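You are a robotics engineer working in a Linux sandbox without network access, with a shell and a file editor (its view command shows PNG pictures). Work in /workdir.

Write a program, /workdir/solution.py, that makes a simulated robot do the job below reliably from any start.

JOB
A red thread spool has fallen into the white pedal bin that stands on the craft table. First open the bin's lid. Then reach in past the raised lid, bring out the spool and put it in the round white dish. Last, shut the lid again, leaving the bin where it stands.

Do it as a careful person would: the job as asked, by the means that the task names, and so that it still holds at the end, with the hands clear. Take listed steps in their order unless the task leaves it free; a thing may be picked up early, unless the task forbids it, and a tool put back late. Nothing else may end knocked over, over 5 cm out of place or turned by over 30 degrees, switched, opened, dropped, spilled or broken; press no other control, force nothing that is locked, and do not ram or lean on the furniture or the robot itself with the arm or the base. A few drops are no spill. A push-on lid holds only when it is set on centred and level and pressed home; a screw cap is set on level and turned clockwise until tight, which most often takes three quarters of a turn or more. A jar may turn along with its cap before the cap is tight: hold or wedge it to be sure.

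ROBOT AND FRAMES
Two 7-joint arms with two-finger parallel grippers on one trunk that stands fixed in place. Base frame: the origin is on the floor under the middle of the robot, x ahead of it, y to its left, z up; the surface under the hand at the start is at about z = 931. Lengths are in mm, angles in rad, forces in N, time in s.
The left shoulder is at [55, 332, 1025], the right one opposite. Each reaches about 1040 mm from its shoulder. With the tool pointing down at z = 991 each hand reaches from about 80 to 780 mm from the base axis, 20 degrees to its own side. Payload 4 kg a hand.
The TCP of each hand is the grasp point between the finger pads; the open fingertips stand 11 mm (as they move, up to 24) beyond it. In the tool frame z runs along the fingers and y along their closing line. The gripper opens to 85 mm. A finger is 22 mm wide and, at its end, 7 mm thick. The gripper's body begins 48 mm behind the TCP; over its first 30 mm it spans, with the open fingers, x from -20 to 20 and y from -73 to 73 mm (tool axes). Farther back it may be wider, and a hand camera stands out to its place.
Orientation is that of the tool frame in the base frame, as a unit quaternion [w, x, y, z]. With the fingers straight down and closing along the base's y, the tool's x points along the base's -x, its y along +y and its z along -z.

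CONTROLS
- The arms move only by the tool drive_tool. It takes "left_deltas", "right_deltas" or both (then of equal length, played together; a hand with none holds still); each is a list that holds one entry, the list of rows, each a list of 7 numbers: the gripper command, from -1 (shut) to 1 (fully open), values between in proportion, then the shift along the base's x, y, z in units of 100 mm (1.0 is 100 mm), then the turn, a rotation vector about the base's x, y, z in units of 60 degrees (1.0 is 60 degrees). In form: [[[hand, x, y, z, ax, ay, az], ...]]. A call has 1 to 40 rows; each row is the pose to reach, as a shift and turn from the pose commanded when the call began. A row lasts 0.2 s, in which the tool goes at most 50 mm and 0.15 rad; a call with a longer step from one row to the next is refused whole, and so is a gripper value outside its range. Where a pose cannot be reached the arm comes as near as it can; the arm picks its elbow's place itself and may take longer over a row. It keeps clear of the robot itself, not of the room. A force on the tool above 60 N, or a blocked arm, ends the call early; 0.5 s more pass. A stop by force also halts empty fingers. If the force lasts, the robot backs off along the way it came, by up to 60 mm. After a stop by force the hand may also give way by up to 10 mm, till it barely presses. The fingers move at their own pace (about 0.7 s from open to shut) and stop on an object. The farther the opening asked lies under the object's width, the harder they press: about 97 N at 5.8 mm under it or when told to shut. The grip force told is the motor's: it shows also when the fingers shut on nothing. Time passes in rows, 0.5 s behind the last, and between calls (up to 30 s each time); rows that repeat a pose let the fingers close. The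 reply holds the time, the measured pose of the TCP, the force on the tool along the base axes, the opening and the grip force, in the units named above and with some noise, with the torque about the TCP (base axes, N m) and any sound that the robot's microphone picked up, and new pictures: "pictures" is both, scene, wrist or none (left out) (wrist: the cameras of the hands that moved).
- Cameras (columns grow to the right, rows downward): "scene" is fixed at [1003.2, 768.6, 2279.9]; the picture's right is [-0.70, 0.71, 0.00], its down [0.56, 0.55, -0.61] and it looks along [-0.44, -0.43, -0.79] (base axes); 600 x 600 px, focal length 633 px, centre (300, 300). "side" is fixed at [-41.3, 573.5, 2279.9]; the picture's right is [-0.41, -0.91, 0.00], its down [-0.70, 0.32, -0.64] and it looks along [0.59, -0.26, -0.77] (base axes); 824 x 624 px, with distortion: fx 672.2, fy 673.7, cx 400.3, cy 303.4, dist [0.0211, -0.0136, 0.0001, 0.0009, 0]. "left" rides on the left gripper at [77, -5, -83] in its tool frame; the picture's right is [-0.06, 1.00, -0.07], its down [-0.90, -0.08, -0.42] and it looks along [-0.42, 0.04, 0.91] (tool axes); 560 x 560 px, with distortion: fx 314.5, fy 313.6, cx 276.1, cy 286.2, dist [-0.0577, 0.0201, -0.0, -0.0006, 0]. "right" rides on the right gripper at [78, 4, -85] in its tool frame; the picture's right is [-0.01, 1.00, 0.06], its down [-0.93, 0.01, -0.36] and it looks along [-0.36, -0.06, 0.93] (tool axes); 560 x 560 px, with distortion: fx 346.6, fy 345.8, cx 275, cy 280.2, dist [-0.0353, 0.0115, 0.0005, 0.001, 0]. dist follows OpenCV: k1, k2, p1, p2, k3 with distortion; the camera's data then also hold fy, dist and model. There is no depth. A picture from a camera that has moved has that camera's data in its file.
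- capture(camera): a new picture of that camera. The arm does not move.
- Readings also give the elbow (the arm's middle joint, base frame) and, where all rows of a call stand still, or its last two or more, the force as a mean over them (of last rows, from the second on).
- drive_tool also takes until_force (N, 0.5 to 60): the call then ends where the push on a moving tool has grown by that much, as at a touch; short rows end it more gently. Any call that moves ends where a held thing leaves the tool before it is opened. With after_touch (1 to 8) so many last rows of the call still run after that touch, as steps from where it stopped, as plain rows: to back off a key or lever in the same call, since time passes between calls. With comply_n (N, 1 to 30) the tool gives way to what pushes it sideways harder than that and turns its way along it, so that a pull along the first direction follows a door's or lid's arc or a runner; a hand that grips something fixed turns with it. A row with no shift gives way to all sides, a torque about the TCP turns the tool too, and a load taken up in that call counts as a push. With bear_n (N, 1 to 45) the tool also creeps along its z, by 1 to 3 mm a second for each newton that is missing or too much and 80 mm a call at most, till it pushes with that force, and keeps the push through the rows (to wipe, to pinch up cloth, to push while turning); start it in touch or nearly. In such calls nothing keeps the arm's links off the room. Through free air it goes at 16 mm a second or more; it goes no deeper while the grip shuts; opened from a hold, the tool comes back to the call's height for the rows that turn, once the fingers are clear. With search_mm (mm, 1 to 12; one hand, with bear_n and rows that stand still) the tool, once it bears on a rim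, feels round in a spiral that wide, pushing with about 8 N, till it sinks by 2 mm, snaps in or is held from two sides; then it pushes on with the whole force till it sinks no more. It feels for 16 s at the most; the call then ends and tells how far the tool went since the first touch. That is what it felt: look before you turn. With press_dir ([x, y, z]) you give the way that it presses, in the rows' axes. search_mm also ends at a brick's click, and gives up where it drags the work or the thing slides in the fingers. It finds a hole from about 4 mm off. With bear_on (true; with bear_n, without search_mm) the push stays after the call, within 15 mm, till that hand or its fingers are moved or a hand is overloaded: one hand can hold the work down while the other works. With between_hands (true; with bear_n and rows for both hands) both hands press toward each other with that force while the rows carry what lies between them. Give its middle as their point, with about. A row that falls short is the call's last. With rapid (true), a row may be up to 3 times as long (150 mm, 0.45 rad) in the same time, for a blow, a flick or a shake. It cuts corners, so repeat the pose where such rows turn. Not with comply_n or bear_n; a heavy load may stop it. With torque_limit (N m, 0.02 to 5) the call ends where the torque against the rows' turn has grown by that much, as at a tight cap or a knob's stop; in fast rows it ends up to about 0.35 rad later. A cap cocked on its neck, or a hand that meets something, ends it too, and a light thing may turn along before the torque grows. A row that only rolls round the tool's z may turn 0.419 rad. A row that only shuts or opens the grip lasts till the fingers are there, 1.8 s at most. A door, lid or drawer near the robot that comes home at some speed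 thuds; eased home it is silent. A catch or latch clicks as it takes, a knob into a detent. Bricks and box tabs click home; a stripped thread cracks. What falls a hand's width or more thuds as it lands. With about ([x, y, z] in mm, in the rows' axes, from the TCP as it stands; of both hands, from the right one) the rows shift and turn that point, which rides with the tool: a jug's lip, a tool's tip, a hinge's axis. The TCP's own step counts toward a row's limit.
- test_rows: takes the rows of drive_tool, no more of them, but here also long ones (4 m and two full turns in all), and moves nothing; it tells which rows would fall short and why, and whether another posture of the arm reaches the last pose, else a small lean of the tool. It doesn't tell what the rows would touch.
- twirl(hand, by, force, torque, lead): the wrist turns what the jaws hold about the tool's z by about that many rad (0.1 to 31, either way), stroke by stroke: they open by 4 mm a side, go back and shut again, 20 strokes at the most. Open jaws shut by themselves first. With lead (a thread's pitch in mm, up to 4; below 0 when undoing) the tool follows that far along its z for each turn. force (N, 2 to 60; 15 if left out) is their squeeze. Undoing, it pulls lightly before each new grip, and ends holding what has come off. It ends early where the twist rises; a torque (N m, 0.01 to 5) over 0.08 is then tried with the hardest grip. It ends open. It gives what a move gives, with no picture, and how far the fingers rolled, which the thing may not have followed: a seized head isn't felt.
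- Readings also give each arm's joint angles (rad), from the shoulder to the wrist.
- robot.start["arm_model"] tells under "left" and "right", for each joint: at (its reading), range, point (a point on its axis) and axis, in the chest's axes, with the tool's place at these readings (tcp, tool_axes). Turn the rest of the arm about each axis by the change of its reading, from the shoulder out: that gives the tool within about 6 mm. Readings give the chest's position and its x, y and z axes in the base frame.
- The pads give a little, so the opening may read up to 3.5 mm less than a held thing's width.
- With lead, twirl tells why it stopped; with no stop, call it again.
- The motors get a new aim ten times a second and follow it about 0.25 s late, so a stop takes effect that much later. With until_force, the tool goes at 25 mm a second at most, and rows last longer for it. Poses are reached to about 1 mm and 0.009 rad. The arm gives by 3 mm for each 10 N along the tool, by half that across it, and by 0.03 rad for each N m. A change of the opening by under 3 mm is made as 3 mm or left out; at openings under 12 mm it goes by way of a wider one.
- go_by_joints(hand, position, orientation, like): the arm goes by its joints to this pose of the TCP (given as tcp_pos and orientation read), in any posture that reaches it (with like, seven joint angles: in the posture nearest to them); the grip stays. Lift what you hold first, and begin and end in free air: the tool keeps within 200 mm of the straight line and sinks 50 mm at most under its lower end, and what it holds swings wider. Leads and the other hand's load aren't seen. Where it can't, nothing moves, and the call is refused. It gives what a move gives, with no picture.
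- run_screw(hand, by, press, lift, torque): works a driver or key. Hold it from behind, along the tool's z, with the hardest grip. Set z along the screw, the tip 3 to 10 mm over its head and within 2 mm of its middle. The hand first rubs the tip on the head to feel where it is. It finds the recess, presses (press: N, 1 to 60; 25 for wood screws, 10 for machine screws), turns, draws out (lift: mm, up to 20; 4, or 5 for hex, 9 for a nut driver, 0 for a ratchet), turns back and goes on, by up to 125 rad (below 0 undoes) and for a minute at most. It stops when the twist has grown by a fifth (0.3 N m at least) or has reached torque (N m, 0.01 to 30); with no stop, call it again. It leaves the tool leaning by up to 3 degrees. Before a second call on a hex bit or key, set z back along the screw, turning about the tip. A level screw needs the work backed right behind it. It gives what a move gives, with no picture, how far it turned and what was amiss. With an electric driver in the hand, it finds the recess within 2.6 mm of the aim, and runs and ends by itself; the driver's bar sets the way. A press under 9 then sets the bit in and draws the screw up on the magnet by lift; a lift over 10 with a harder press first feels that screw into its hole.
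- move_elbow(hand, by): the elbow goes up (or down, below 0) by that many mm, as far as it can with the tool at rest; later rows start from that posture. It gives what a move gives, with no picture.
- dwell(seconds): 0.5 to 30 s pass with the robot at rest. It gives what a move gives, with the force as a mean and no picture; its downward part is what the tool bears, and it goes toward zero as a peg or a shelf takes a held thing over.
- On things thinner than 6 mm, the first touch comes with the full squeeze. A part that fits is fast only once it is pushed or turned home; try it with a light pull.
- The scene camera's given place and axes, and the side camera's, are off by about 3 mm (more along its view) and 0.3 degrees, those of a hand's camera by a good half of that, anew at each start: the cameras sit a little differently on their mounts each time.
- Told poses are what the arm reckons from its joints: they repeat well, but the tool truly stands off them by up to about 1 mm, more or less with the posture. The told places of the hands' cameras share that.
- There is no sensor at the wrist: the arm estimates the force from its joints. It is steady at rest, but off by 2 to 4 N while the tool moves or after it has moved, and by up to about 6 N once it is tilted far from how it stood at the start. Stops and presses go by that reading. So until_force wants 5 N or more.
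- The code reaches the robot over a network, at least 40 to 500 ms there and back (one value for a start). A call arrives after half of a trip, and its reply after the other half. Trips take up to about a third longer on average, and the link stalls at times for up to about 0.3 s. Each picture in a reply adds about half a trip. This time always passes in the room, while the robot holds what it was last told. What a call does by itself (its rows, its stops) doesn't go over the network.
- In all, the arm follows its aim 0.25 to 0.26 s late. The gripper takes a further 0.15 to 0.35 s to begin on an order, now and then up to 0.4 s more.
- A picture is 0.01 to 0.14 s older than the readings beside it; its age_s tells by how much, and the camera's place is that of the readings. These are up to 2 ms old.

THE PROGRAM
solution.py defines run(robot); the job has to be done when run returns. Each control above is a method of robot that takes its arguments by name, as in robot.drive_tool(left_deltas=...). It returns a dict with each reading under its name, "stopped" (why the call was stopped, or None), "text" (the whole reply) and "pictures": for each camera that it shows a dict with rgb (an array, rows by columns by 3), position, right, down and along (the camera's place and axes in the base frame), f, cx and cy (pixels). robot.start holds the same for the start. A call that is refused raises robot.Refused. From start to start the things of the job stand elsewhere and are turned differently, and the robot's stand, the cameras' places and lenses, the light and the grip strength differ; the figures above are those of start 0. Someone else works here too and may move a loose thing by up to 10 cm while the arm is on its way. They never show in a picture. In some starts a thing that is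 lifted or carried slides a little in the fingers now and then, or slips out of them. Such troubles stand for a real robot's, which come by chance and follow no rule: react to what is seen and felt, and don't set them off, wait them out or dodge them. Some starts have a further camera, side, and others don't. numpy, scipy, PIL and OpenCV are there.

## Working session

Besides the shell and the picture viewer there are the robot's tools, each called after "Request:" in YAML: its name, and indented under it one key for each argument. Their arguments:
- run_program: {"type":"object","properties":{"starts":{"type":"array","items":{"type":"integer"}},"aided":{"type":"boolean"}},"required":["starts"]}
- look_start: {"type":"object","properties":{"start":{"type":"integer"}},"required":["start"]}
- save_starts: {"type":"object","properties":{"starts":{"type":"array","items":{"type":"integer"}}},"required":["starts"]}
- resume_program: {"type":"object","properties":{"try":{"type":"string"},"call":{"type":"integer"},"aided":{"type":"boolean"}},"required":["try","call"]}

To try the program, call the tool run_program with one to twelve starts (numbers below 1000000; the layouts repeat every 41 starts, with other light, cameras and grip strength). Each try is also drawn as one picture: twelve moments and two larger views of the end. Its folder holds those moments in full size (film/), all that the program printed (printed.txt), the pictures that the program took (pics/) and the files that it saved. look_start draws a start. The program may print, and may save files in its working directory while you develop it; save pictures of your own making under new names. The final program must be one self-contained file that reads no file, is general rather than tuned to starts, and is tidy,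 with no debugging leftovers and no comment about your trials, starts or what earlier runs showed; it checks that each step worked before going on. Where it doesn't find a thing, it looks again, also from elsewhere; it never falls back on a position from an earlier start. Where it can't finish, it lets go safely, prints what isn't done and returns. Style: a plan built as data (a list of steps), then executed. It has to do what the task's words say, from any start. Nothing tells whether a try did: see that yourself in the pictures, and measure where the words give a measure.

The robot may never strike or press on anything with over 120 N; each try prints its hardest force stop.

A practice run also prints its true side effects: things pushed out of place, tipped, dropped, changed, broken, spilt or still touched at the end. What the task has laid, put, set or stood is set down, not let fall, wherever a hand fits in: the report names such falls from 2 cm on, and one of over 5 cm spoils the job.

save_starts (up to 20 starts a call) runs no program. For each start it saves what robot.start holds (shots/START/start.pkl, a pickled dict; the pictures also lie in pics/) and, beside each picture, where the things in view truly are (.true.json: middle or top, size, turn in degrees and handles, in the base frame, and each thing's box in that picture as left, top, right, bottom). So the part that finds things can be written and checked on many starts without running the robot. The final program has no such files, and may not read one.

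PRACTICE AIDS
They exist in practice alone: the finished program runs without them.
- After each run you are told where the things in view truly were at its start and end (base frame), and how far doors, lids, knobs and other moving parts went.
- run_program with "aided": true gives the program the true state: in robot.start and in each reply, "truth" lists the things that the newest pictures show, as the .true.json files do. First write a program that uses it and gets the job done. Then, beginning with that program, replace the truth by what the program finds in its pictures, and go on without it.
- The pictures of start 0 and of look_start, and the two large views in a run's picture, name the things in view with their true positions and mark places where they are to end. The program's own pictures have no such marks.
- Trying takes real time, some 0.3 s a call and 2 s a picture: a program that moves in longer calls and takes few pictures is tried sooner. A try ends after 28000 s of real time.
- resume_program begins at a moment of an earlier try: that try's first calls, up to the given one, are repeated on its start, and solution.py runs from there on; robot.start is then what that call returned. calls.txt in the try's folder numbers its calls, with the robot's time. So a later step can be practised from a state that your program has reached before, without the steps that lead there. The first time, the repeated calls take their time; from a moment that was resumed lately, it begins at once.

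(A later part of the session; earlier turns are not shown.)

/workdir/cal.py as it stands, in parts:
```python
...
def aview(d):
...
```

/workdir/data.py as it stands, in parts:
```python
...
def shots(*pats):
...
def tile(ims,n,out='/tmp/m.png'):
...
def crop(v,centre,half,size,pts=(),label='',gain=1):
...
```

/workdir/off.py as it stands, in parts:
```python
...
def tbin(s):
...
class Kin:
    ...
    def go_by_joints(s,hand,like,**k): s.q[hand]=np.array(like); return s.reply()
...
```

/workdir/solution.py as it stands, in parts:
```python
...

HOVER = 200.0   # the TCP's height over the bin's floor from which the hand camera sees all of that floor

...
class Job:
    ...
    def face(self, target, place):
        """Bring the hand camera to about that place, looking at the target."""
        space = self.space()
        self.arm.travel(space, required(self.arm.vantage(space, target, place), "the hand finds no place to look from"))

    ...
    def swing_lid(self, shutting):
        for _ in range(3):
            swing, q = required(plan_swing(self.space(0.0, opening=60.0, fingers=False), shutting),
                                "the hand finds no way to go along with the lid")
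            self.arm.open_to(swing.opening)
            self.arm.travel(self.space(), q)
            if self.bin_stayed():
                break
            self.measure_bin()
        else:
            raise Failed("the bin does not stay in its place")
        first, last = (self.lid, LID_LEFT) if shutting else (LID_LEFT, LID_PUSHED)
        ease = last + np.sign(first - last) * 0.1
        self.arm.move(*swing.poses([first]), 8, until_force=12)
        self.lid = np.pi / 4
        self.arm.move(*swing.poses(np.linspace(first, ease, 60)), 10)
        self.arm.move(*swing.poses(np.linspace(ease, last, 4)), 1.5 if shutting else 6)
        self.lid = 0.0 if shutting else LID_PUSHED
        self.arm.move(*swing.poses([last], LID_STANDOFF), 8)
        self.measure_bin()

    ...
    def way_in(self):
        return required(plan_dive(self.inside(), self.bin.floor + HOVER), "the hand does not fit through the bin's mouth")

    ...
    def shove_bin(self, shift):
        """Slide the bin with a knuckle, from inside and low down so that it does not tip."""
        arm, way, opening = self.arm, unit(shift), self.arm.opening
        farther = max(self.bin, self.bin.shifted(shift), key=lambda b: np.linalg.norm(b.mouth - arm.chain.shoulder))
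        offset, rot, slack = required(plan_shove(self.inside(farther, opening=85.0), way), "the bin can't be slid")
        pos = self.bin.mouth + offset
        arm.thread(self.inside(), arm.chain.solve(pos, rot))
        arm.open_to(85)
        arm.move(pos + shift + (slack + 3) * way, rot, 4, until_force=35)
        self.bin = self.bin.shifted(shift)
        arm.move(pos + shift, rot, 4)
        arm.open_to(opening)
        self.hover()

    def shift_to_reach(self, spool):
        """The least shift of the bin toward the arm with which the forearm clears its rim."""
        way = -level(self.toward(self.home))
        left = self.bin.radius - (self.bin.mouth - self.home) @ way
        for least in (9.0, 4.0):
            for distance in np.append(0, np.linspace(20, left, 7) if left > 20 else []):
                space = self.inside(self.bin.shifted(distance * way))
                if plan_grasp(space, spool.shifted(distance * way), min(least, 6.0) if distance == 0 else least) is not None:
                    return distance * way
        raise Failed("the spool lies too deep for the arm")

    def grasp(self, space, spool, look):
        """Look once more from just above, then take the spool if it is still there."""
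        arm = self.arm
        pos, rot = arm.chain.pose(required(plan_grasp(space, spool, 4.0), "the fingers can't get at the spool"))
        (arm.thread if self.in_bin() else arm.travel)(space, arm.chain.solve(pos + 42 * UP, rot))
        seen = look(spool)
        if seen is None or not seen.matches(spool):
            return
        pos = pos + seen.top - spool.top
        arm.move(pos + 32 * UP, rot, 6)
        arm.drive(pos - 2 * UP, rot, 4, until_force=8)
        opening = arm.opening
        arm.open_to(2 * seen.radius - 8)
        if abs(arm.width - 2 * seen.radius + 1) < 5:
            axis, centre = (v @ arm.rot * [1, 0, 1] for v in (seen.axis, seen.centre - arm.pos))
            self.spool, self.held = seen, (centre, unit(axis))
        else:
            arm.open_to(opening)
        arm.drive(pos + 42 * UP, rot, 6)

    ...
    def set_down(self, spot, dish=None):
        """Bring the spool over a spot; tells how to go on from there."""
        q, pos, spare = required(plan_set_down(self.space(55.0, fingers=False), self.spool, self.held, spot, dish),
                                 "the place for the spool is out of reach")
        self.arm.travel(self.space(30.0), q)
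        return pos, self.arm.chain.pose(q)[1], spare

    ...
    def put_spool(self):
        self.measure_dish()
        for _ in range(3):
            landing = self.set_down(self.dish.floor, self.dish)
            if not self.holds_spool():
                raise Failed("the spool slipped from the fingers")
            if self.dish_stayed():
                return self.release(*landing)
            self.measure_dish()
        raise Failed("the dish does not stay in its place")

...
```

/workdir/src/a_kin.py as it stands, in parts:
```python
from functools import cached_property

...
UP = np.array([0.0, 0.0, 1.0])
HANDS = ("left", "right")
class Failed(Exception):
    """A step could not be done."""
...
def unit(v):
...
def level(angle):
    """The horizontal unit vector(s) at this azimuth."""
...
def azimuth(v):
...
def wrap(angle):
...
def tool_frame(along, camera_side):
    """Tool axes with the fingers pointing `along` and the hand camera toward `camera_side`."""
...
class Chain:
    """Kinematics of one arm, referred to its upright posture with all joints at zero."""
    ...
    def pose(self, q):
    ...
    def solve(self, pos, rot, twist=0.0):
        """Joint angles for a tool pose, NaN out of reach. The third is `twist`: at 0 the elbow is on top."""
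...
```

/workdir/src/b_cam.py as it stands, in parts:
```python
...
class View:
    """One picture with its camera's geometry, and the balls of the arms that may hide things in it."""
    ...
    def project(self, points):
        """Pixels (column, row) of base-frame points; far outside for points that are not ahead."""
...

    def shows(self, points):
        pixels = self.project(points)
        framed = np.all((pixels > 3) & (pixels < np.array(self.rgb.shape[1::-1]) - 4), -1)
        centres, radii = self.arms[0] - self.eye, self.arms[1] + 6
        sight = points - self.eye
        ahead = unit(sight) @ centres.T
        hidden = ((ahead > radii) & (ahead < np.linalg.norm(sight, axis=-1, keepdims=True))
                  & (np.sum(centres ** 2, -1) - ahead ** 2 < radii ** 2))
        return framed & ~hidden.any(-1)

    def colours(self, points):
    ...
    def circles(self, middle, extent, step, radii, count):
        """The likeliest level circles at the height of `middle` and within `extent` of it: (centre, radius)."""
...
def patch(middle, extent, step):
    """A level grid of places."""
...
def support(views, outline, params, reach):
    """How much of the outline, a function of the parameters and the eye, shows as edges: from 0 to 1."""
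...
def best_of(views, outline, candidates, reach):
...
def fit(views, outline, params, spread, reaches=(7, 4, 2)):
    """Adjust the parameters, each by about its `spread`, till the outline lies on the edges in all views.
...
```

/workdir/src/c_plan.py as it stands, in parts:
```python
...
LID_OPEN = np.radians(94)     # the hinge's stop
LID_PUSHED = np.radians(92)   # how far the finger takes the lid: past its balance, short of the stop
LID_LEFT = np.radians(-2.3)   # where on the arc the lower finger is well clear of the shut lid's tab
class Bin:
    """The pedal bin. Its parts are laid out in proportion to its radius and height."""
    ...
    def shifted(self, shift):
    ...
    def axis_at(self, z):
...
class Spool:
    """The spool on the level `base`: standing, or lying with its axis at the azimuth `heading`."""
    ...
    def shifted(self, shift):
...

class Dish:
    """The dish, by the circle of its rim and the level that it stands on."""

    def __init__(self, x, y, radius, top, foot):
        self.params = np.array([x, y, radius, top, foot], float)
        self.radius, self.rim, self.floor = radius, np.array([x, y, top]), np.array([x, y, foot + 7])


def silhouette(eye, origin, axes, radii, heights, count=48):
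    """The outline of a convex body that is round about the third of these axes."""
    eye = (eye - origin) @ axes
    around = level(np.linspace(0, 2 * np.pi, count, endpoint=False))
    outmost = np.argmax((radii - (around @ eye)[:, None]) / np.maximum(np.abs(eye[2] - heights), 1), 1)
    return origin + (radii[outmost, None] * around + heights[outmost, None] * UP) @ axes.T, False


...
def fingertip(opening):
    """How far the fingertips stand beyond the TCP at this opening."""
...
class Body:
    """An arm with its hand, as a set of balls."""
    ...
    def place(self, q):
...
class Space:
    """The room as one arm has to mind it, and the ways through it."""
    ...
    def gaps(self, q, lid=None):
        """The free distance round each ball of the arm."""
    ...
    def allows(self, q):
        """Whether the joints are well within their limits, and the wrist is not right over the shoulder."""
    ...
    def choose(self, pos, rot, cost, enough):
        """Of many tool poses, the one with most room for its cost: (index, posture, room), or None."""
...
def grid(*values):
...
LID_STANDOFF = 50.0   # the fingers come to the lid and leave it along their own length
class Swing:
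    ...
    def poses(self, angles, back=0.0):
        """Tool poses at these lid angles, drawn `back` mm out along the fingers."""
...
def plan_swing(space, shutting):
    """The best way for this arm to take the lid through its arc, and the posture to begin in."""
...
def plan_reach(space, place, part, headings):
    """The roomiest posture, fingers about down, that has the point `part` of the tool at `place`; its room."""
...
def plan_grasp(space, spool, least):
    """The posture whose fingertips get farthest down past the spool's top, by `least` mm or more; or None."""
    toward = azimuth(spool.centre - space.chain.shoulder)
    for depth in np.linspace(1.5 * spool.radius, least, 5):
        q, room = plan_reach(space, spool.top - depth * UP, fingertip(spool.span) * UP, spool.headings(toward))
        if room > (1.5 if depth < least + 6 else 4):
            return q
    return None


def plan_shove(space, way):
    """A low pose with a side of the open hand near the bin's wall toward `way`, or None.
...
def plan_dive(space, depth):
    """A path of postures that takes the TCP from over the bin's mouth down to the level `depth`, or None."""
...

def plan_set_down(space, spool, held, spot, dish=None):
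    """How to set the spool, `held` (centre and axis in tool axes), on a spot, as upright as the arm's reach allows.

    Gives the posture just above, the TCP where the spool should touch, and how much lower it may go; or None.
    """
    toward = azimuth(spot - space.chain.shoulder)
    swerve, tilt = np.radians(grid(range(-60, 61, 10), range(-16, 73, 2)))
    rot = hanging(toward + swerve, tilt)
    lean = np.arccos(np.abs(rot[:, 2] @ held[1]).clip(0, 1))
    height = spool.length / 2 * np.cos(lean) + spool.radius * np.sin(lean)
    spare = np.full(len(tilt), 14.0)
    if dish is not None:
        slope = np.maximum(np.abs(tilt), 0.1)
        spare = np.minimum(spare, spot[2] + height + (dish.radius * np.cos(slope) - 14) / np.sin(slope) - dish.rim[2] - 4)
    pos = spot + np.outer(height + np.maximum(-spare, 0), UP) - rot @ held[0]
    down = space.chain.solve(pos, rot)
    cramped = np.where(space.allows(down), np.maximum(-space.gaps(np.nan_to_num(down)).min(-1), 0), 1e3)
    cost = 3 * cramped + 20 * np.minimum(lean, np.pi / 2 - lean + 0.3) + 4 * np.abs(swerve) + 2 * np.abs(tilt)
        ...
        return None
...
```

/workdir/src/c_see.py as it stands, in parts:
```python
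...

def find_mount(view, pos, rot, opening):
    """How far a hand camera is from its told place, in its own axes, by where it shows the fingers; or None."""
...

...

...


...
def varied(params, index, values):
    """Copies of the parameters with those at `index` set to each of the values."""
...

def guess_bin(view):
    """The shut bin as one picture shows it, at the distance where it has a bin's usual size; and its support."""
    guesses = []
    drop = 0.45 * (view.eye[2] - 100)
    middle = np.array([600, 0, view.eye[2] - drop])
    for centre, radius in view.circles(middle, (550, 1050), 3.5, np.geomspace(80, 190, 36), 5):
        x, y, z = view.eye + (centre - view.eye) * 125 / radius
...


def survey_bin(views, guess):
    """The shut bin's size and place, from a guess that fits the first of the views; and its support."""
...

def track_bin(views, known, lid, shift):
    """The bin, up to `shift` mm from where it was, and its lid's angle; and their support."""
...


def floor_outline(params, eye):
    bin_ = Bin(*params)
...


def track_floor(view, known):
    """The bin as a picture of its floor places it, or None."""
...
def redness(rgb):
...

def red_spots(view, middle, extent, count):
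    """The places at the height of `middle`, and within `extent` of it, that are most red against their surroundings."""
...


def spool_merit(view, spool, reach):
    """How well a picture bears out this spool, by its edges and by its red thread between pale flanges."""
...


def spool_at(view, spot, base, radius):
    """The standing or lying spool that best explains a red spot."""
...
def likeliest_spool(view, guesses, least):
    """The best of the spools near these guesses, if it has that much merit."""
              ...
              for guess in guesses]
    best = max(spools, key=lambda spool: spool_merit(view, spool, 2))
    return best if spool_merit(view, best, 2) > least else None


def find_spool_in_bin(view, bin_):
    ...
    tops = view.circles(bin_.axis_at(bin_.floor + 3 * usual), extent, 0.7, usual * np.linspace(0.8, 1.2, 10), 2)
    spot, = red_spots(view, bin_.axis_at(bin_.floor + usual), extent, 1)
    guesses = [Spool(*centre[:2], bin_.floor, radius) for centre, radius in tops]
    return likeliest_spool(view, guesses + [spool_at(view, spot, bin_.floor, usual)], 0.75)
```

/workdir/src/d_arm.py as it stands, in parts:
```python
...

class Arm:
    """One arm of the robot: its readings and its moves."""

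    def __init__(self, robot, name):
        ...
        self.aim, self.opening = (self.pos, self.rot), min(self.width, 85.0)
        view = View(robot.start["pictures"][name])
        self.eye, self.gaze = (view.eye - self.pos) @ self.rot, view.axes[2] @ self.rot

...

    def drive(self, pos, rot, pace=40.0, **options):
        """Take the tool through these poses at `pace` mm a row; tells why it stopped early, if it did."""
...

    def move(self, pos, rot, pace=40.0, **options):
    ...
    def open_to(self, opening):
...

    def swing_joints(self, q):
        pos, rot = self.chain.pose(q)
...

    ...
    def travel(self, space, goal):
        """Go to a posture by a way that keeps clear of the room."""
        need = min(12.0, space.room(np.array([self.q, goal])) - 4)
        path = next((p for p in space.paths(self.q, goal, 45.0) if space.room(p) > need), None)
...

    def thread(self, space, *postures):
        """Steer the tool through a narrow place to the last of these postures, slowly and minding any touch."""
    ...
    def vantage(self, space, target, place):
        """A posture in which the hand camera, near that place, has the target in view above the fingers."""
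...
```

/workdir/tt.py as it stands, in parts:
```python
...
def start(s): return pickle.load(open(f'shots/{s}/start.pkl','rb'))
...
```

```bash
cd /workdir && cp -r src src_aided_bak && python - <<'E'
import re
def sub(f,a,b):
    s=open(f).read(); assert s.count(a)==1,(f,a,s.count(a)); open(f,'w').write(s.replace(a,b))
def between(f,a,b,new):
    s=open(f).read(); i=s.index(a); j=s.index(b,i) if b else len(s); open(f,'w').write(s[:i]+new+s[j:])
sub('src/a_kin.py','from functools import','from collections import namedtuple\nfrom functools import')
P='src/c_plan.py'
between(P,'class Dish:','def silhouette','''class Dish:
    """The dish, by the radius of its rim and the level that it stands on."""

    def __init__(self, x, y, foot, radius):
        self.radius, self.foot = radius, np.array([x, y, foot])
        self.rim, self.floor = self.foot + 0.63 * radius * UP, self.foot + 7 * UP

    def outline(self, eye):
        return [silhouette(eye, self.foot, np.eye(3), *self.radius * np.array([[1.008, 0.85], [0.61, 0.25]]))]


''')
sub(P,'np.linspace(1.5 * spool.radius, least, 5)','np.linspace(spool.height / 2, least, 5)')
sub(P,'def plan_set_down(space, spool, held, spot, dish=None):\n    """How to set the spool, `held` (centre and axis in tool axes), on a spot,','def plan_set_down(space, held, spot, dish=None):\n    """How to set the held spool on a spot,')
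sub(P,'held[1]','held.axis'); sub(P,'held[0]','held.centre')
sub(P,'height = spool.length / 2 * np.cos(lean) + spool.radius * np.sin(lean)','height = held.spool.length / 2 * np.cos(lean) + held.spool.radius * np.sin(lean)')
S='src/c_see.py'
sub(S,'def guess_bin(view):','def guess_bin(view, middle):')
sub(S,'''    drop = 0.45 * (view.eye[2] - 100)
    middle = np.array([600, 0, view.eye[2] - drop])
''','')
sub(S,'view.circles(middle, (550, 1050), 3.5','view.circles(middle, WORKPLACE, 3.5')
sub(S,'def find_mount','WORKPLACE = (550, 1050)   # how far things are looked for along x and y, from the middle of the arms\' reach\n\n\ndef find_mount')
between(S,'def track_bin','def floor_outline','''def shows_dark_mouth(view, bin_):
    around, out = grid(np.radians(range(0, 360, 30)), (0.2, 0.45, 0.7))
    mouth = bin_.mouth + bin_.radius * out[:, None] * level(around)
    around, down = grid(azimuth(view.eye - bin_.mouth) + np.linspace(-0.8, 0.8, 7), np.linspace(0.1, 0.7, 5))
    side = bin_.axis_at(bin_.top - down * bin_.height) + 0.97 * bin_.radius * level(around)
    mouth, side = (view.colours(part).mean(-1)[view.shows(part)] for part in (mouth, side))
    return min(len(mouth), len(side)) > 5 and np.median(mouth) < 0.4 * np.median(side)


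def track_bin(views, known, lid, lids, shift):
    """The bin, up to `shift` mm from where it was, and its lid's angle, about one of `lids`; and their support."""
    params = np.append(known.params, lid)
    for extent, step in ((shift, 16), (8, 8)):
        offsets = np.column_stack(grid(*[np.arange(-extent, extent + 1, step)] * 2))
        params = best_of(views, bin_outline, varied(params, slice(2), params[:2] + offsets), 7)
        params = best_of(views, bin_outline, varied(params, 6, lids), 6)
        params = best_of(views, bin_outline, varied(params, 5, params[5] + np.radians(range(-15, 16, 3))), 6)
    params = fit(views, bin_outline, params, [10, 10, 0, 0, 0, 0.1, 0.05])
    return Bin(*params[:6]), np.clip(params[6], 0, LID_OPEN), support(views, bin_outline, params, 5)


''')
open(S,'a').write('''

def dish_outline(params, eye):
    return Dish(*params).outline(eye)


def find_dish(view, middle, extent):
    """The dish that stands on the level of `middle`, within `extent` of it: round, and paler than its surroundings."""
    ring = level(np.radians(range(0, 360, 10)))
    for centre, radius in view.circles(middle + 34 * UP, extent, 2.0, np.arange(42, 73, 2.0), 3):
        params = fit([view], dish_outline, np.r_[centre - 34 * UP, radius], [6, 6, 0, 4])
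        dish = Dish(*params)
        within, around = (np.median(redness(view.colours(dish.rim + share * dish.radius * ring))) for share in (0.7, 1.3))
        if support([view], dish_outline, params, 4) > 0.65 and within < min(around, 0.15):
            return dish
    return None


def shows_spool_in(view, dish):
    places = patch(dish.floor + 16 * UP, [dish.radius] * 2, 2.0)
    red = redness(view.colours(places))[np.linalg.norm((places - dish.floor)[..., :2], axis=-1) < 0.75 * dish.radius]
    return np.mean(red > np.median(red) + 0.2) > 0.02
''')
A='src/d_arm.py'
between(A,'class Arm:','    def drive','''Hold = namedtuple("Hold", "spool centre axis")   # the spool's centre and axis in the tool's axes


class Arm:
    """One arm of the robot: its readings and its moves."""

    def __init__(self, robot, name):
        self.robot, self.name, self.held = robot, name, None
        self.chain = Chain(robot.start["arm_model"][name], np.array(robot.start["chest position"]))
        self.read(robot.start)
        self.aim, self.opening = (self.pos, self.rot), min(self.width, 85.0)
        view = View(robot.start["pictures"][name])
        self.eye, self.gaze = (view.eye - self.pos) @ self.rot, view.axes[2] @ self.rot
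        self.mount = find_mount(view, self.pos, self.rot, self.width)

    def read(self, reply):
        w, x, y, z = reply[self.name + "_orientation"]
        self.pos, self.rot = np.array(reply[self.name + "_tcp_pos"]), Rotation.from_quat([x, y, z, w]).as_matrix()
        self.q, self.width = np.array(reply[self.name + "_joint angles"]), reply[self.name + "_width"]
        self.force = np.array(reply[self.name + "_ft_force"])
        return reply

    def body(self, opening=None, fingers=True):
        load = (self.held.centre, 1.9 * self.held.spool.radius) if self.held and fingers else None
        return Body(self.chain, self.eye - 14 * self.gaze, self.width if opening is None else opening, fingers, load)

    def balls(self):
        body = self.body()
        return body.place(self.q), body.radii

    def look(self, arms):
        view = View(self.robot.capture(camera=self.name)["pictures"][self.name], arms)
        if self.mount is None and not self.held:
            self.mount = find_mount(view, self.pos, self.rot, self.width)
        if self.mount is not None:
            view.eye += self.mount @ view.axes
        return view

''')
sub(A,'''        view = View(self.robot.capture(camera=self.name)["pictures"][self.name], arms)
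        if self.mount is None and not self.held:
            self.mount = find_mount(view, self.pos, self.rot, self.width)
''','''        picture = self.robot.capture(camera=self.name)["pictures"][self.name]
        if self.mount is None and not self.held:
            self.mount = find_mount(View(picture), self.pos, self.rot, self.width)
        view = View(picture, arms)
''')
between(A,'    def swing_joints','    def hop','''    def grip(self, spool, centre, axis):
        """Shut the fingers on the spool, whose centre and axis these are; open them again if they miss it."""
        opening = self.opening
        self.open_to(max(spool.span - 11, 13))
        if abs(self.width - spool.span) < 7:
            self.held = Hold(spool, (centre - self.pos) @ self.rot * [1, 0, 1], axis @ self.rot)
        else:
            self.open_to(opening)

    def holds(self):
        if self.held and self.width < self.opening + 2:
            self.held = None
        return self.held is not None

    def let_go(self):
        self.held = None
        self.open_to(self.width + 14)

    def draw_back(self, distance):
        self.move(self.aim[0] - distance * self.aim[1][:, 2], self.aim[1], 8)

    def swing_joints(self, q):
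        pos, rot = self.chain.pose(q)
        x, y, z, w = Rotation.from_matrix(rot).as_quat().tolist()
        try:
            reply = self.read(self.robot.go_by_joints(hand=self.name, position=pos.tolist(),
                                                      orientation=[w, x, y, z], like=q.tolist()))
        except self.robot.Refused:
            return False
        self.aim = self.pos, self.rot
        if reply["stopped"]:
            raise Failed(reply["stopped"])
        return True

''')
sub(A,'''        need = min(12.0,''','''        if np.abs(self.q - goal).max() < 0.01:
            return
        need = min(12.0,''')
E
cat > src/e_job.py <<'E'


# ---------------------------------------------------------------- the job

HOVER = 200.0   # the TCP's height over the bin's floor from which the hand camera sees all of that floor


def required(value, trouble):
    if value is None:
        raise Failed(trouble)
    return value


class Job:
    """What is known of the scene, and the things to do in it. One arm works while the other watches the bin."""

    def __init__(self, robot):
        self.robot = robot
        self.arm, self.other = self.arms = [Arm(robot, name) for name in HANDS]
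        self.first_view = View(robot.start["pictures"]["scene"], self.balls())
        self.table_bound = min(arm.pos[2] for arm in self.arms) - 100
        self.bin = self.home = self.dish = self.spool = None
        self.lid = self.deeper = 0.0
        self.bin_found = self.spool_placed = False

    def space(self, clutter=70.0, bin_=None, hollow=False, **details):
        centres, radii = self.other.balls()
        return Space(self.arm.body(**details), bin_ or self.bin, self.lid, (centres, radii + 15), hollow, clutter)

    def inside(self, bin_=None, **details):
        return self.space(0.0, bin_, True, **details)

    def toward(self, point):
        return azimuth(point - self.arm.chain.shoulder)

    def nearer_arm(self, point):
        return min(self.arms, key=lambda arm: np.linalg.norm(arm.chain.shoulder - point))

    def use(self, arm):
        if arm is self.other:
            self.arm, self.other = self.other, self.arm

    def give_way_to(self, arm):
        """Make this the working arm, and post the other on its own side to watch the bin."""
        self.use(arm)
        self.use(self.other)
        x, y, _ = self.arm.chain.shoulder
        try:
            self.face(self.bin.mouth - 30 * UP, np.array([x + 300, 1.25 * y, self.bin.top + 170]))
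        finally:
            self.use(arm)

    def turn_to(self, point):
        if self.nearer_arm(point) is self.other:
            self.give_way_to(self.other)

    # ------------------------------------------------------------ looking

    def balls(self):
        return [np.concatenate(part) for part in zip(*(arm.balls() for arm in self.arms))]

    def look(self, arm=None):
        return (arm or self.arm).look(self.balls())

    def overview(self):
        return View(self.robot.capture(camera="scene")["pictures"]["scene"], self.balls())

    def face(self, target, place):
        """Bring the hand camera to about that place, looking at the target."""
        space = self.space()
        self.arm.travel(space, required(self.arm.vantage(space, target, place), "the hand finds no place to look from"))

    def look_at(self, target, distance, dip, heading=None):
        heading = self.toward(target) if heading is None else heading
        self.face(target, target + distance * (np.sin(dip) * UP - np.cos(dip) * level(heading)))
        return self.look()

    def middle(self, z):
        return np.array([self.arm.chain.shoulder[0] + 600, 0, z])

    def search(self):
        """Pictures of the table: the scene camera's, and then each hand's from high up."""
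        yield self.overview()
        for _ in self.arms:
            arm = self.arm
            for aside in (0.2, 1.8):
                self.use(arm)
                yield self.look_at(self.middle(self.bin.foot) + [0, aside * arm.chain.shoulder[1], 0], 750, 1.1)
            self.use(arm)
            self.give_way_to(self.other)
            yield self.overview()

    def find_bin(self):
        middle = self.middle(self.arm.chain.shoulder[2] + 220)
        for view in self.search():
            guess, merit = guess_bin(view, np.append(middle[:2], min(middle[2], view.eye[2] - 350)))
            if self.bin is None or merit > 0.4:
                self.bin = Bin(*guess.params[:3], self.table_bound, max(guess.top, self.table_bound + 100), guess.facing)
            if merit > 0.4 and self.survey(view, guess):
                self.give_way_to(self.nearer_arm(self.bin.mouth))
                self.bin_found = True
                return

    def survey(self, view, guess):
        """Measure the bin with both hands' cameras, from ever nearer; tells whether they bear it out."""
        self.give_way_to(self.nearer_arm(guess.mouth))
        views = [view]
        for look in (lambda b: self.look(self.other),
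                     lambda b: self.look_at(b.mouth - 100 * UP, 420, 0.6),
                     lambda b: self.look_at(b.mouth + 0.4 * b.radius * level(b.facing) - 30 * UP, 330, 0.9, b.facing + np.pi)):
            views.append(look(guess))
            guess, merit = survey_bin(views, guess)
            if merit < 0.5:
                return False
            self.bin = guess
            self.turn_to(guess.mouth)
        return True

    def measure_bin(self):
        """See how the lid stands; tells whether the bin is still where it was."""
        views = [self.overview(), self.look(self.other)]
        lids = np.radians(range(20 if any(shows_dark_mouth(view, self.bin) for view in views) else 0, 97, 2))
        if not self.over_bin():
            views.append(self.look())
        seen, lid, merit = track_bin(views, self.bin, self.lid, lids, 0)
        if merit < 0.55:
            seen, lid, merit = max((seen, lid, merit), track_bin(views, self.bin, self.lid, lids, 112), key=lambda t: t[2])
        if merit < 0.35:
            raise Failed("the bin is not seen where it stood")
        stayed = np.linalg.norm(seen.mouth - self.bin.mouth) < 9
        straight = abs(wrap(seen.facing - self.bin.facing)) < 0.03
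        self.lid = lid
        self.bin = Bin(*(self.bin if stayed else seen).params[:5], (self.bin if straight else seen).facing)
        return stayed and straight

    def find_dish(self):
        found = (find_dish(view, self.middle(self.bin.foot), WORKPLACE) for view in self.search())
        self.dish = required(next(filter(None, found), None), "the dish is nowhere to be seen")

    # ------------------------------------------------------------ the lid

    def swing_lid(self, shutting):
        self.turn_to(self.bin.mouth)
        arm = self.arm
        for _ in range(4):
            swing, q = required(plan_swing(self.space(0.0, opening=60.0, fingers=False), shutting),
                                "the hand finds no way to go along with the lid")
            arm.open_to(swing.opening)
            arm.travel(self.space(), q)
            if self.measure_bin():
                break
        else:
            raise Failed("the bin does not stay in its place")
        if not (self.lid_is_open() if shutting else self.lid_is_shut()):
            return
        first, last = (self.lid, LID_LEFT) if shutting else (LID_LEFT, LID_PUSHED)
        ease = last + np.sign(first - last) * 0.1
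        try:
            arm.move(*swing.poses([first]), 8, until_force=12)
            arm.move(*swing.poses(np.linspace(first, ease, 60)), 10)
            arm.move(*swing.poses(np.linspace(ease, last, 4)), 1.5 if shutting else 6)
            self.lid = max(last, 0.0)
        finally:
            arm.draw_back(LID_STANDOFF)
            self.measure_bin()

    def open_lid(self):
        if not self.lid_is_open():
            self.swing_lid(shutting=False)

    def shut_lid(self):
        if not self.lid_is_shut():
            self.swing_lid(shutting=True)

    def lid_is_open(self):
        return self.lid > np.radians(76)

    def lid_is_shut(self):
        return self.lid < np.radians(3)

    # ------------------------------------------------------------ in the bin

    def way_in(self):
        return required(plan_dive(self.inside(), self.bin.floor + HOVER), "the hand does not fit through the bin's mouth")

    def over_bin(self):
        return np.hypot(*(self.arm.pos - self.bin.mouth)[:2]) < self.bin.bore

    def in_bin(self):
        return self.lid_is_open() and self.over_bin() and self.arm.pos[2] < self.bin.top + 50

    def hover(self):
        path = self.way_in()
        if self.in_bin():
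            self.arm.thread(self.inside(), path[-1])
        else:
            self.arm.travel(self.space(), path[0])
            self.arm.thread(self.inside(), *path[1:])

    def look_inside(self):
        """Reach into the bin and take a picture of its floor, which also tells just where the bin stands."""
        if not self.in_bin():
            self.turn_to(self.bin.mouth)
        self.arm.open_to(48)
        self.hover()
        view = self.look()
        self.bin = required(track_floor(view, self.bin), "the bin's floor is not seen")
        if self.home is None:
            self.home = self.bin.mouth
        return view

    def leave_bin(self):
        if self.in_bin():
            path = self.way_in()
            higher = self.arm.chain.pose(path)[0][:, 2] > self.arm.pos[2] + 10
            if higher[-1]:
                self.hover()
            self.arm.thread(self.inside(), *path[higher][::-1])

    def shove_bin(self, shift):
        """Slide the bin with a knuckle, from inside and low down so that it does not tip."""
        arm, way, opening = self.arm, unit(shift), self.arm.opening
        farther = max(self.bin, self.bin.shifted(shift), key=lambda b: np.linalg.norm(b.mouth - arm.chain.shoulder))
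        offset, rot, slack = required(plan_shove(self.inside(farther, opening=85.0), way), "the bin can't be slid")
        pos = self.bin.mouth + offset
        arm.thread(self.inside(), arm.chain.solve(pos, rot))
        arm.open_to(85)
        arm.drive(pos + shift + (slack + 3) * way, rot, 4, until_force=35)
        shift = max((arm.aim[0] - pos) @ way - slack - 3, 0) * way
        self.bin = self.bin.shifted(shift)
        arm.move(pos + shift, rot, 4)
        arm.open_to(opening)

    def shift_to_reach(self, spool):
        """The least shift of the bin toward the arm with which the forearm clears its rim."""
        way = -level(self.toward(self.home))
        left = self.bin.radius - (self.bin.mouth - self.home) @ way
        for least in (9.0, 4.0):
            for distance in np.append(0, np.linspace(20, left, 7) if left > 20 else []):
                space = self.inside(self.bin.shifted(distance * way), opening=spool.span + 20)
                if plan_grasp(space, spool.shifted(distance * way), min(least, 6.0) if distance == 0 else least) is not None:
                    return distance * way
        raise Failed("the spool lies too deep for the arm")

    def restore_bin(self):
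        if self.bin_offset() < 10:
            return
        self.look_inside()
        for _ in range(3):
            if self.bin_offset() < 8:
                break
            self.shove_bin((self.home - self.bin.mouth) * [1, 1, 0])
            self.look_inside()
        self.leave_bin()
        self.measure_bin()

    def bin_offset(self):
        return np.hypot(*(self.home - self.bin.mouth)[:2])

    # ------------------------------------------------------------ the spool

    def grasp(self, spool):
        """Look once more from just above, then take the spool if it is still there."""
        arm, in_bin = self.arm, self.in_bin()
        arm.open_to(spool.span + 20)
        space = self.space(0.0, hollow=in_bin)
        pos, rot = arm.chain.pose(required(plan_grasp(space, spool, 4.0), "the fingers can't get at the spool"))
        if in_bin:
            arm.thread(space, arm.chain.solve(pos + 42 * UP, rot))
        else:
            arm.travel(self.space(30.0), arm.chain.solve(pos + 42 * UP, rot))
        seen = likeliest_spool(self.look(), [spool], 0.4)
        if seen is None or np.linalg.norm(seen.top - spool.top) > 9:
            return
        pos = pos + seen.top - spool.top
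        arm.move(pos + 32 * UP, rot, 6)
        arm.drive(pos - 2 * UP, rot, 4, until_force=8)
        arm.grip(seen, seen.centre, seen.axis)
        arm.drive(pos + 42 * UP, rot, 6)
        self.spool = seen
        if not arm.holds():
            self.deeper = min(self.deeper + 2, 6)

    def fetch_from_bin(self):
        for _ in range(8):
            spool = find_spool_in_bin(self.look_inside(), self.bin) or self.look_behind_fingers()
            if spool is None:
                break
            spool = spool.shifted(-self.deeper * UP)
            shift = self.shift_to_reach(spool)
            if shift.any():
                self.shove_bin(shift)
                continue
            self.grasp(spool)
            if self.arm.holds():
                break
        self.leave_bin()

    def look_behind_fingers(self):
        """Turn the hand in the bin to see the part of the floor that the fingers hid."""
        for heading in self.toward(self.bin.mouth) + np.radians([-70, 70]):
            q, room = plan_reach(self.inside(), self.bin.axis_at(self.bin.floor + HOVER), np.zeros(3), heading)
            if room > 3:
                self.arm.thread(self.inside(), q)
                spool = find_spool_in_bin(self.look(), self.bin)
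                if spool:
                    return spool
        return None

    def fetch_from_table(self):
        """Pick up the spool where it has fallen: at a red spot that was not there at first."""
        radius, middle = self.spool.radius, self.middle(self.bin.foot + self.spool.radius)
        for view in self.search():
            for spot in new_red_spots(view, self.first_view, middle):
                self.turn_to(spot)
                for _ in range(3):
                    spool = find_spool_near(self.look_at(spot, 300, 1.0), spot, radius)
                    if spool is None:
                        break
                    if np.hypot(*(spool.centre - self.dish.floor)[:2]) < 0.8 * self.dish.radius:
                        return self.check_dish()
                    spot = spool.centre * [1, 1, 0] + middle * UP
                    self.grasp(spool)
                    if self.arm.holds():
                        return

    def fetch_spool(self):
        self.use(next((arm for arm in self.arms if arm.holds()), self.arm))
        places = [self.fetch_from_bin, self.fetch_from_table][::1 if self.over_bin() else -1]
        for fetch in places if self.spool else [self.fetch_from_bin]:
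            if not (self.arm.holds() or self.spool_placed):
                fetch()
        self.leave_bin()

    def spool_is_out(self):
        return self.spool_placed or (self.arm.holds() and not self.in_bin())

    def hand_over(self):
        """Pass the spool to the other hand, which meets it end on and takes its free flange."""
        giver, taker = self.arm, self.other
        spool, centre, axis = giver.held
        if spool.lying:
            raise Failed("the dish is out of reach")
        axis = axis * np.sign(axis[2])
        grip, turned = centre + (fingertip(spool.span) + 0.15 * spool.length) * axis, tool_frame(-axis, np.eye(3)[0])
        pos = np.column_stack(grid(range(350, 651, 50), range(-150, 151, 50), self.bin.foot + np.arange(200, 551, 50)))
        rot = tool_frame(taker.chain.shoulder - giver.chain.shoulder, UP)
        self.use(taker)
        taker.open_to(spool.span + 20)
        space, q = self.space(), taker.chain.solve(pos + rot @ (grip + 60 * axis), rot @ turned)
        room = np.where(space.allows(q), space.gaps(np.nan_to_num(q)).min(-1), -1e3)
        self.use(giver)
        meeting = self.space().choose(pos, rot, 0.01 * np.linalg.norm(pos - pos.mean(0), axis=1) - np.minimum(room, 60), 60)
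        giver.travel(self.space(), required(meeting, "the hands find no place to meet")[1])
        self.use(taker)
        pos, rot, axis = giver.pos + giver.rot @ grip, giver.rot @ turned, giver.rot @ axis
        taker.travel(self.space(), taker.chain.solve(pos + 60 * axis, rot))
        taker.drive(pos, rot, 4, until_force=8)
        taker.grip(spool, giver.pos + giver.rot @ centre, axis)
        if not taker.holds():
            taker.draw_back(60)
            raise Failed("the other hand missed the spool")
        giver.let_go()
        giver.draw_back(60)
        self.give_way_to(taker)

    # ------------------------------------------------------------ the dish

    def landing(self, spot, dish=None):
        return plan_set_down(self.space(55.0, fingers=False), self.arm.held, spot, dish)

    def carry_to(self, spot, dish=None):
        """Bring the spool over a spot; tells how to go on from there."""
        q, pos, spare = required(self.landing(spot, dish), "the place for the spool is out of reach")
        self.arm.travel(self.space(30.0), q)
        if not self.arm.holds():
            raise Failed("the spool slipped from the fingers")
        return pos, self.arm.chain.pose(q)[1], spare

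    def set_down(self, pos, rot, spare):
        arm, above = self.arm, self.arm.pos
        if not arm.drive(pos + 8 * UP, rot, 5, until_force=7):
            arm.drive(pos - spare * UP, rot, 1.5, until_force=5)
        arm.let_go()
        arm.move([arm.pos - 25 * rot[:, 2] + 8 * UP, above + 10 * UP], rot, 8)

    def put_spool(self):
        for _ in range(4):
            if self.spool_placed:
                return
            landing = self.landing(self.dish.floor, self.dish)
            if (landing is None or landing[2] < 5) and self.nearer_arm(self.dish.rim) is self.other:
                self.hand_over()
            pos, rot, spare = self.carry_to(self.dish.floor, self.dish)
            seen = self.dish_in(self.look())
            if seen is None:
                self.look_at(self.dish.rim, 450, 1.0)
                carrier = self.arm
                self.find_dish()
                self.give_way_to(carrier)
                continue
            shift, self.dish = seen.floor - self.dish.floor, seen
            if np.linalg.norm(shift) < 6:
                self.set_down(pos + shift, rot, spare)
                return self.check_dish()

    def dish_in(self, view):
        return find_dish(view, np.append(self.dish.foot[:2], self.bin.foot + 1), (190, 190))

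    def check_dish(self):
        for dip in (1.0, 0.7):
            view = self.look_at(self.dish.rim, 330, dip)
            self.dish = self.dish_in(view) or self.dish
            self.spool_placed = shows_spool_in(view, self.dish)
            if self.spool_placed:
                return

    # ------------------------------------------------------------ ending

    def withdraw(self):
        self.leave_bin()
        self.look_at(self.bin.mouth - 60 * UP, 450, 0.6)
        self.measure_bin()

    def hands_are_clear(self):
        centres, radii = self.balls()
        return np.min(self.bin.distance(centres, self.lid, False) - radii) > 15

    def regroup(self):
        """After a mishap: ease off whatever was touched, and see how the bin stands."""
        if self.bin_found:
            self.measure_bin()

    def give_up(self):
        """Set the spool down beside the bin if it is held, and take the hand away."""
        if not self.bin_found:
            return
        self.leave_bin()
        for arm in self.arms:
            if arm.holds():
                self.use(arm)
                aside = 2 * self.bin.radius * level(azimuth(self.dish.rim - self.bin.mouth))
                self.set_down(*self.carry_to(self.bin.axis_at(self.bin.foot) + aside))
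        self.withdraw()
E
cat > src/f_run.py <<'E'


# ---------------------------------------------------------------- the plan

Step = namedtuple("Step", "name action check back")   # back: how many steps to go back if the check fails

PLAN = [
    Step("find the bin", Job.find_bin, lambda job: job.bin_found, 0),
    Step("find the dish", Job.find_dish, lambda job: job.dish is not None, 0),
    Step("open the lid", Job.open_lid, Job.lid_is_open, 0),
    Step("bring out the spool", Job.fetch_spool, Job.spool_is_out, 1),
    Step("put the spool in the dish", Job.put_spool, lambda job: job.spool_placed, 2),
    Step("have the bin where it stood", Job.restore_bin, lambda job: job.bin_offset() < 20 and not job.in_bin(), 3),
    Step("shut the lid", Job.shut_lid, Job.lid_is_shut, 0),
    Step("take the hands away", Job.withdraw, lambda job: job.hands_are_clear() and job.lid_is_shut(), 1),
]
TRIES = 4


def attempt(job, name, action):
    try:
        action(job)
    except (Failed, job.robot.Refused) as trouble:
        print(f"{name}: {trouble}")


def run(robot):
    job, at, failures = Job(robot), 0, [0] * len(PLAN)
    while at < len(PLAN):
        step = PLAN[at]
        attempt(job, step.name, step.action)
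        if step.check(job):
            at += 1
            continue
        failures[at] += 1
        attempt(job, "look again", Job.regroup)
        if failures[at] == TRIES:
            attempt(job, "let go", Job.give_up)
            print("Not done: " + "; ".join(step.name for step in PLAN[at:]))
            return
        at -= step.back
    print("The spool is in the dish and the lid is shut.")
E
```

```text
(no output)
```

```bash
cd /workdir && cat > ed.py <<'E'
def sub(f,a,b):
    s=open(f).read(); assert s.count(a)==1,(f,a,s.count(a)); open(f,'w').write(s.replace(a,b))
def between(f,a,b,new):
    s=open(f).read(); i=s.index(a); j=s.index(b,i) if b else len(s); open(f,'w').write(s[:i]+new+s[j:])
K,C,P,S,A,J,R=('src/%s.py'%n for n in 'a_kin b_cam c_plan c_see d_arm e_job f_run'.split())
E
python - <<'E'
from ed import *
sub(C,'''    def shows(self, points):
        pixels = self.project(points)
        framed = np.all((pixels > 3) & (pixels < np.array(self.rgb.shape[1::-1]) - 4), -1)
''','''    def frames(self, points):
        pixels = self.project(points)
        return np.all((pixels > 3) & (pixels < np.array(self.rgb.shape[1::-1]) - 4), -1)

    def shows(self, points):
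''')
sub(C,'return framed & ~hidden','return self.frames(points) & ~hidden')
between(S,'def red_spots','def spool_merit','''def red_spots(view, middle, extent, least=0.15):
    """Small spots at the height of `middle`, within `extent` of it, that are redder than their surroundings; the reddest first."""
    places = patch(middle, extent, 2.0)
    red = redness(cv2.GaussianBlur(view.colours(places), (0, 0), 2.0))
    score, spots = (red - ndimage.grey_opening(red, 25)) * view.frames(places) * (red > 0.25), []
    while score.max() > least and len(spots) < 12:
        spots.append(places[np.unravel_index(score.argmax(), score.shape)])
        score[np.linalg.norm(places - spots[-1], axis=-1) < 40] = 0
    return spots


def new_red_spots(view, before, middle):
    old = red_spots(before, middle, WORKPLACE, 0.1)
    return [spot for spot in red_spots(view, middle, WORKPLACE) if all(np.linalg.norm(spot - o) > 40 for o in old)][:3]


''')
sub(S,'''    spot, = red_spots(view, bin_.axis_at(bin_.floor + usual), extent, 1)
    guesses = [Spool(*centre[:2], bin_.floor, radius) for centre, radius in tops]
    return likeliest_spool(view, guesses + [spool_at(view, spot, bin_.floor, usual)], 0.75)
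''','''    spots = red_spots(view, bin_.axis_at(bin_.floor + usual), extent)[:1]
    return likeliest_spool(view, [Spool(*centre[:2], bin_.floor, radius) for centre, radius in tops]
                           + [spool_at(view, spot, bin_.floor, usual) for spot in spots], 0.75)


def find_spool_near(view, middle, radius):
    """The spool of this radius on the level that lies by as much below `middle`."""
    spots = red_spots(view, middle, (130, 130))[:2]
    return likeliest_spool(view, [spool_at(view, spot, middle[2] - radius, radius) for spot in spots], 1.0)
''')
sub(S,'''    best = max(spools, key=lambda spool: spool_merit(view, spool, 2))
    return best if spool_merit(view, best, 2) > least else None''','''    best = max(spools, key=lambda spool: spool_merit(view, spool, 2), default=None)
    return best if best and spool_merit(view, best, 2) > least else None''')
E
cat > td.py <<'E'
from cal import *
D=shots('023*','024*')
for r in sorted({d['run'] for d in D}):
    b=[d for d in D if d['run']==r and d['tag'] in('dish','overdish')]; B=tbin(b[0]['s']%41); print(r[2:],end=' ')
    v0=View(load(f'runs/{r}/pics/000_scene'))
    for i,d in enumerate(b):
        v=aview(d); t=d['T']['white sorting dish']; c=np.array(t['centre'])
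        f=find_dish(v,np.array([655,0,B.foot]),WORKPLACE) if d['cam']=='scene' else find_dish(v,np.r_[c[:2]+20,B.foot+1],(190,190))
        print('|',f and '%d %.2f'%(np.linalg.norm((f.foot-c)[:2]),support([v],dish_outline,np.r_[f.foot,f.radius],4)),end=' ')
        if i in(0,3): print(shows_spool_in(v,f),end='')
        if i>=3:
            sp=d['T']['thread spool']; m=np.array([655,0,B.foot+14]); print([int(np.linalg.norm((s-sp['centre'])[:2])) for s in new_red_spots(v,v0,m)],end='')
        if i==3:
            s=find_spool_near(v,np.r_[c[:2],B.foot+7+sp['size'][2]/3.06],sp['size'][2]/3.06); print(s and '%d/%d %.2f e%d'%(s.lying,sp['tilt'],spool_merit(v,s,2),np.linalg.norm(s.centre-sp['centre'])),end='')
    print(len(red_spots(v0,m,WORKPLACE,0.1)))
E
python td.py
```

```text
3_start0 | 1 0.97 False| 10 1.00 | 1 0.99 | 1 0.98 True[12]1/90 1.46 e1| 10 0.99 [10]0
3_start1 | 0 0.95 False| 3 1.00 | 1 0.92 | 0 0.95 True[11]1/90 1.38 e1| 4 0.99 [6]0
3_start13 | 1 0.99 False| 4 1.00 | 0 0.91 | 1 0.99 True[1]0/0 1.10 e1| 4 0.99 [7]0
3_start14 | 1 0.99 False| 3 1.00 | 1 0.94 | 3 0.97 True[5, 355]0/0 1.14 e3| 3 1.00 []10
3_start18 | 1 0.98 False| 5 1.00 | 2 0.89 | 2 0.96 True[3]0/0 1.14 e1| 6 1.00 []11
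3_start2 | 2 0.99 False| 9 1.00 | 6 0.67 | 1 0.99 True[3]0/0 1.09 e2| 9 0.99 []0
3_start22 | 4 0.97 False| 23 0.94 | 7 0.66 | 4 0.98 True[2]0/1 1.05 e3| 23 0.96 [25]0
3_start24 | 0 0.97 False| 11 0.96 | 0 0.98 | 0 0.98 True[8, 52, 47]1/90 1.65 e1| 11 0.95 [12, 931]6
3_start26 | 0 0.83 True| 543 0.89 | 1 0.95 | 0 0.96 True[13]1/90 1.56 e1| 541 0.87 []12
3_start3 | 0 0.99 False| 6 0.99 | 0 0.92 | 1 0.97 True[3, 319]0/0 1.03 e3| 6 0.99 []0
3_start5 | 0 0.96 False| 3 0.99 | 4 0.79 | 0 0.98 True[2, 284, 218]0/0 1.28 e1| 3 1.00 [2, 387]1
3_start9 | 2 0.98 False| 8 1.00 | 0 0.95 | 2 0.98 True[3]None| 8 1.00 []0
4_start16 | 3 0.97 False| 7 0.94 | None | 2 0.98 True[1]0/0 1.04 e2| 7 0.96 [6]7
4_start18 | 2 0.99 False| 5 1.00 | 2 0.85 | 0 0.96 True[2]0/0 1.18 e1| 6 1.00 []11
4_start20 | 0 0.96 False| 6 1.00 | 0 0.94 | 0 0.97 True[2]0/0 1.06 e1| 6 0.99 []0
4_start21 | 3 0.97 False| 10 0.98 | 2 1.00 | 0 0.97 True[7]1/90 1.50 e1| 11 0.97 [12]5
4_start23 | 2 0.97 False| 8 0.99 | 2 0.97 | 2 0.98 True[5]1/90 1.49 e2| 8 0.98 [11]8
4_start26 | 0 0.81 True| 543 0.89 | 1 0.92 | 1 0.97 True[11]1/90 1.58 e0| 541 0.89 []12
4_start54 | 2 0.98 False| 1 0.99 | 1 0.86 | 0 0.97 True[0]0/0 1.30 e2| 1 0.99 [8, 364]3
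4_start63 | 1 0.98 False| 11 0.95 | 7 0.66 | 1 0.98 True[2]0/1 1.11 e1| 11 0.95 []0
4_start65 | 3 0.98 False| 10 0.98 | 1 0.98 | 3 0.98 True[6]1/90 1.22 e6| 12 0.99 [13]2
4_start8 | 2 0.97 False| 2 0.98 | 0 0.94 | 2 0.97 True[4]0/0 1.10 e3| 2 0.98 [2]5
```

```bash
cd /workdir && cat > t1.py <<'E'
from cal import *
ims=[]
for r,i in (('023_start26',1),('023_start2',2),('023_start22',2),('024_start16',2),('023_start5',2)):
    d=[d for d in shots(r) if d['tag'] in('dish','overdish')][i]; B=tbin(d['s']); v=aview(d); c=np.array(d['T']['white sorting dish']['centre'])
    m,e=(np.array([655,0,B.foot]),WORKPLACE) if i==1 else (np.r_[c[:2]+20,B.foot+1],(190,190))
    cs=v.circles(m+34*UP,e,2.0,np.arange(42,73,2.),3)
    ims.append(crop(v,(290,290),290,600,[v.project(p+rr*level(np.radians(range(0,360,8)))) for p,rr in cs],r))
tile(ims,3)
E
python t1.py
```

```text
(no output)
```

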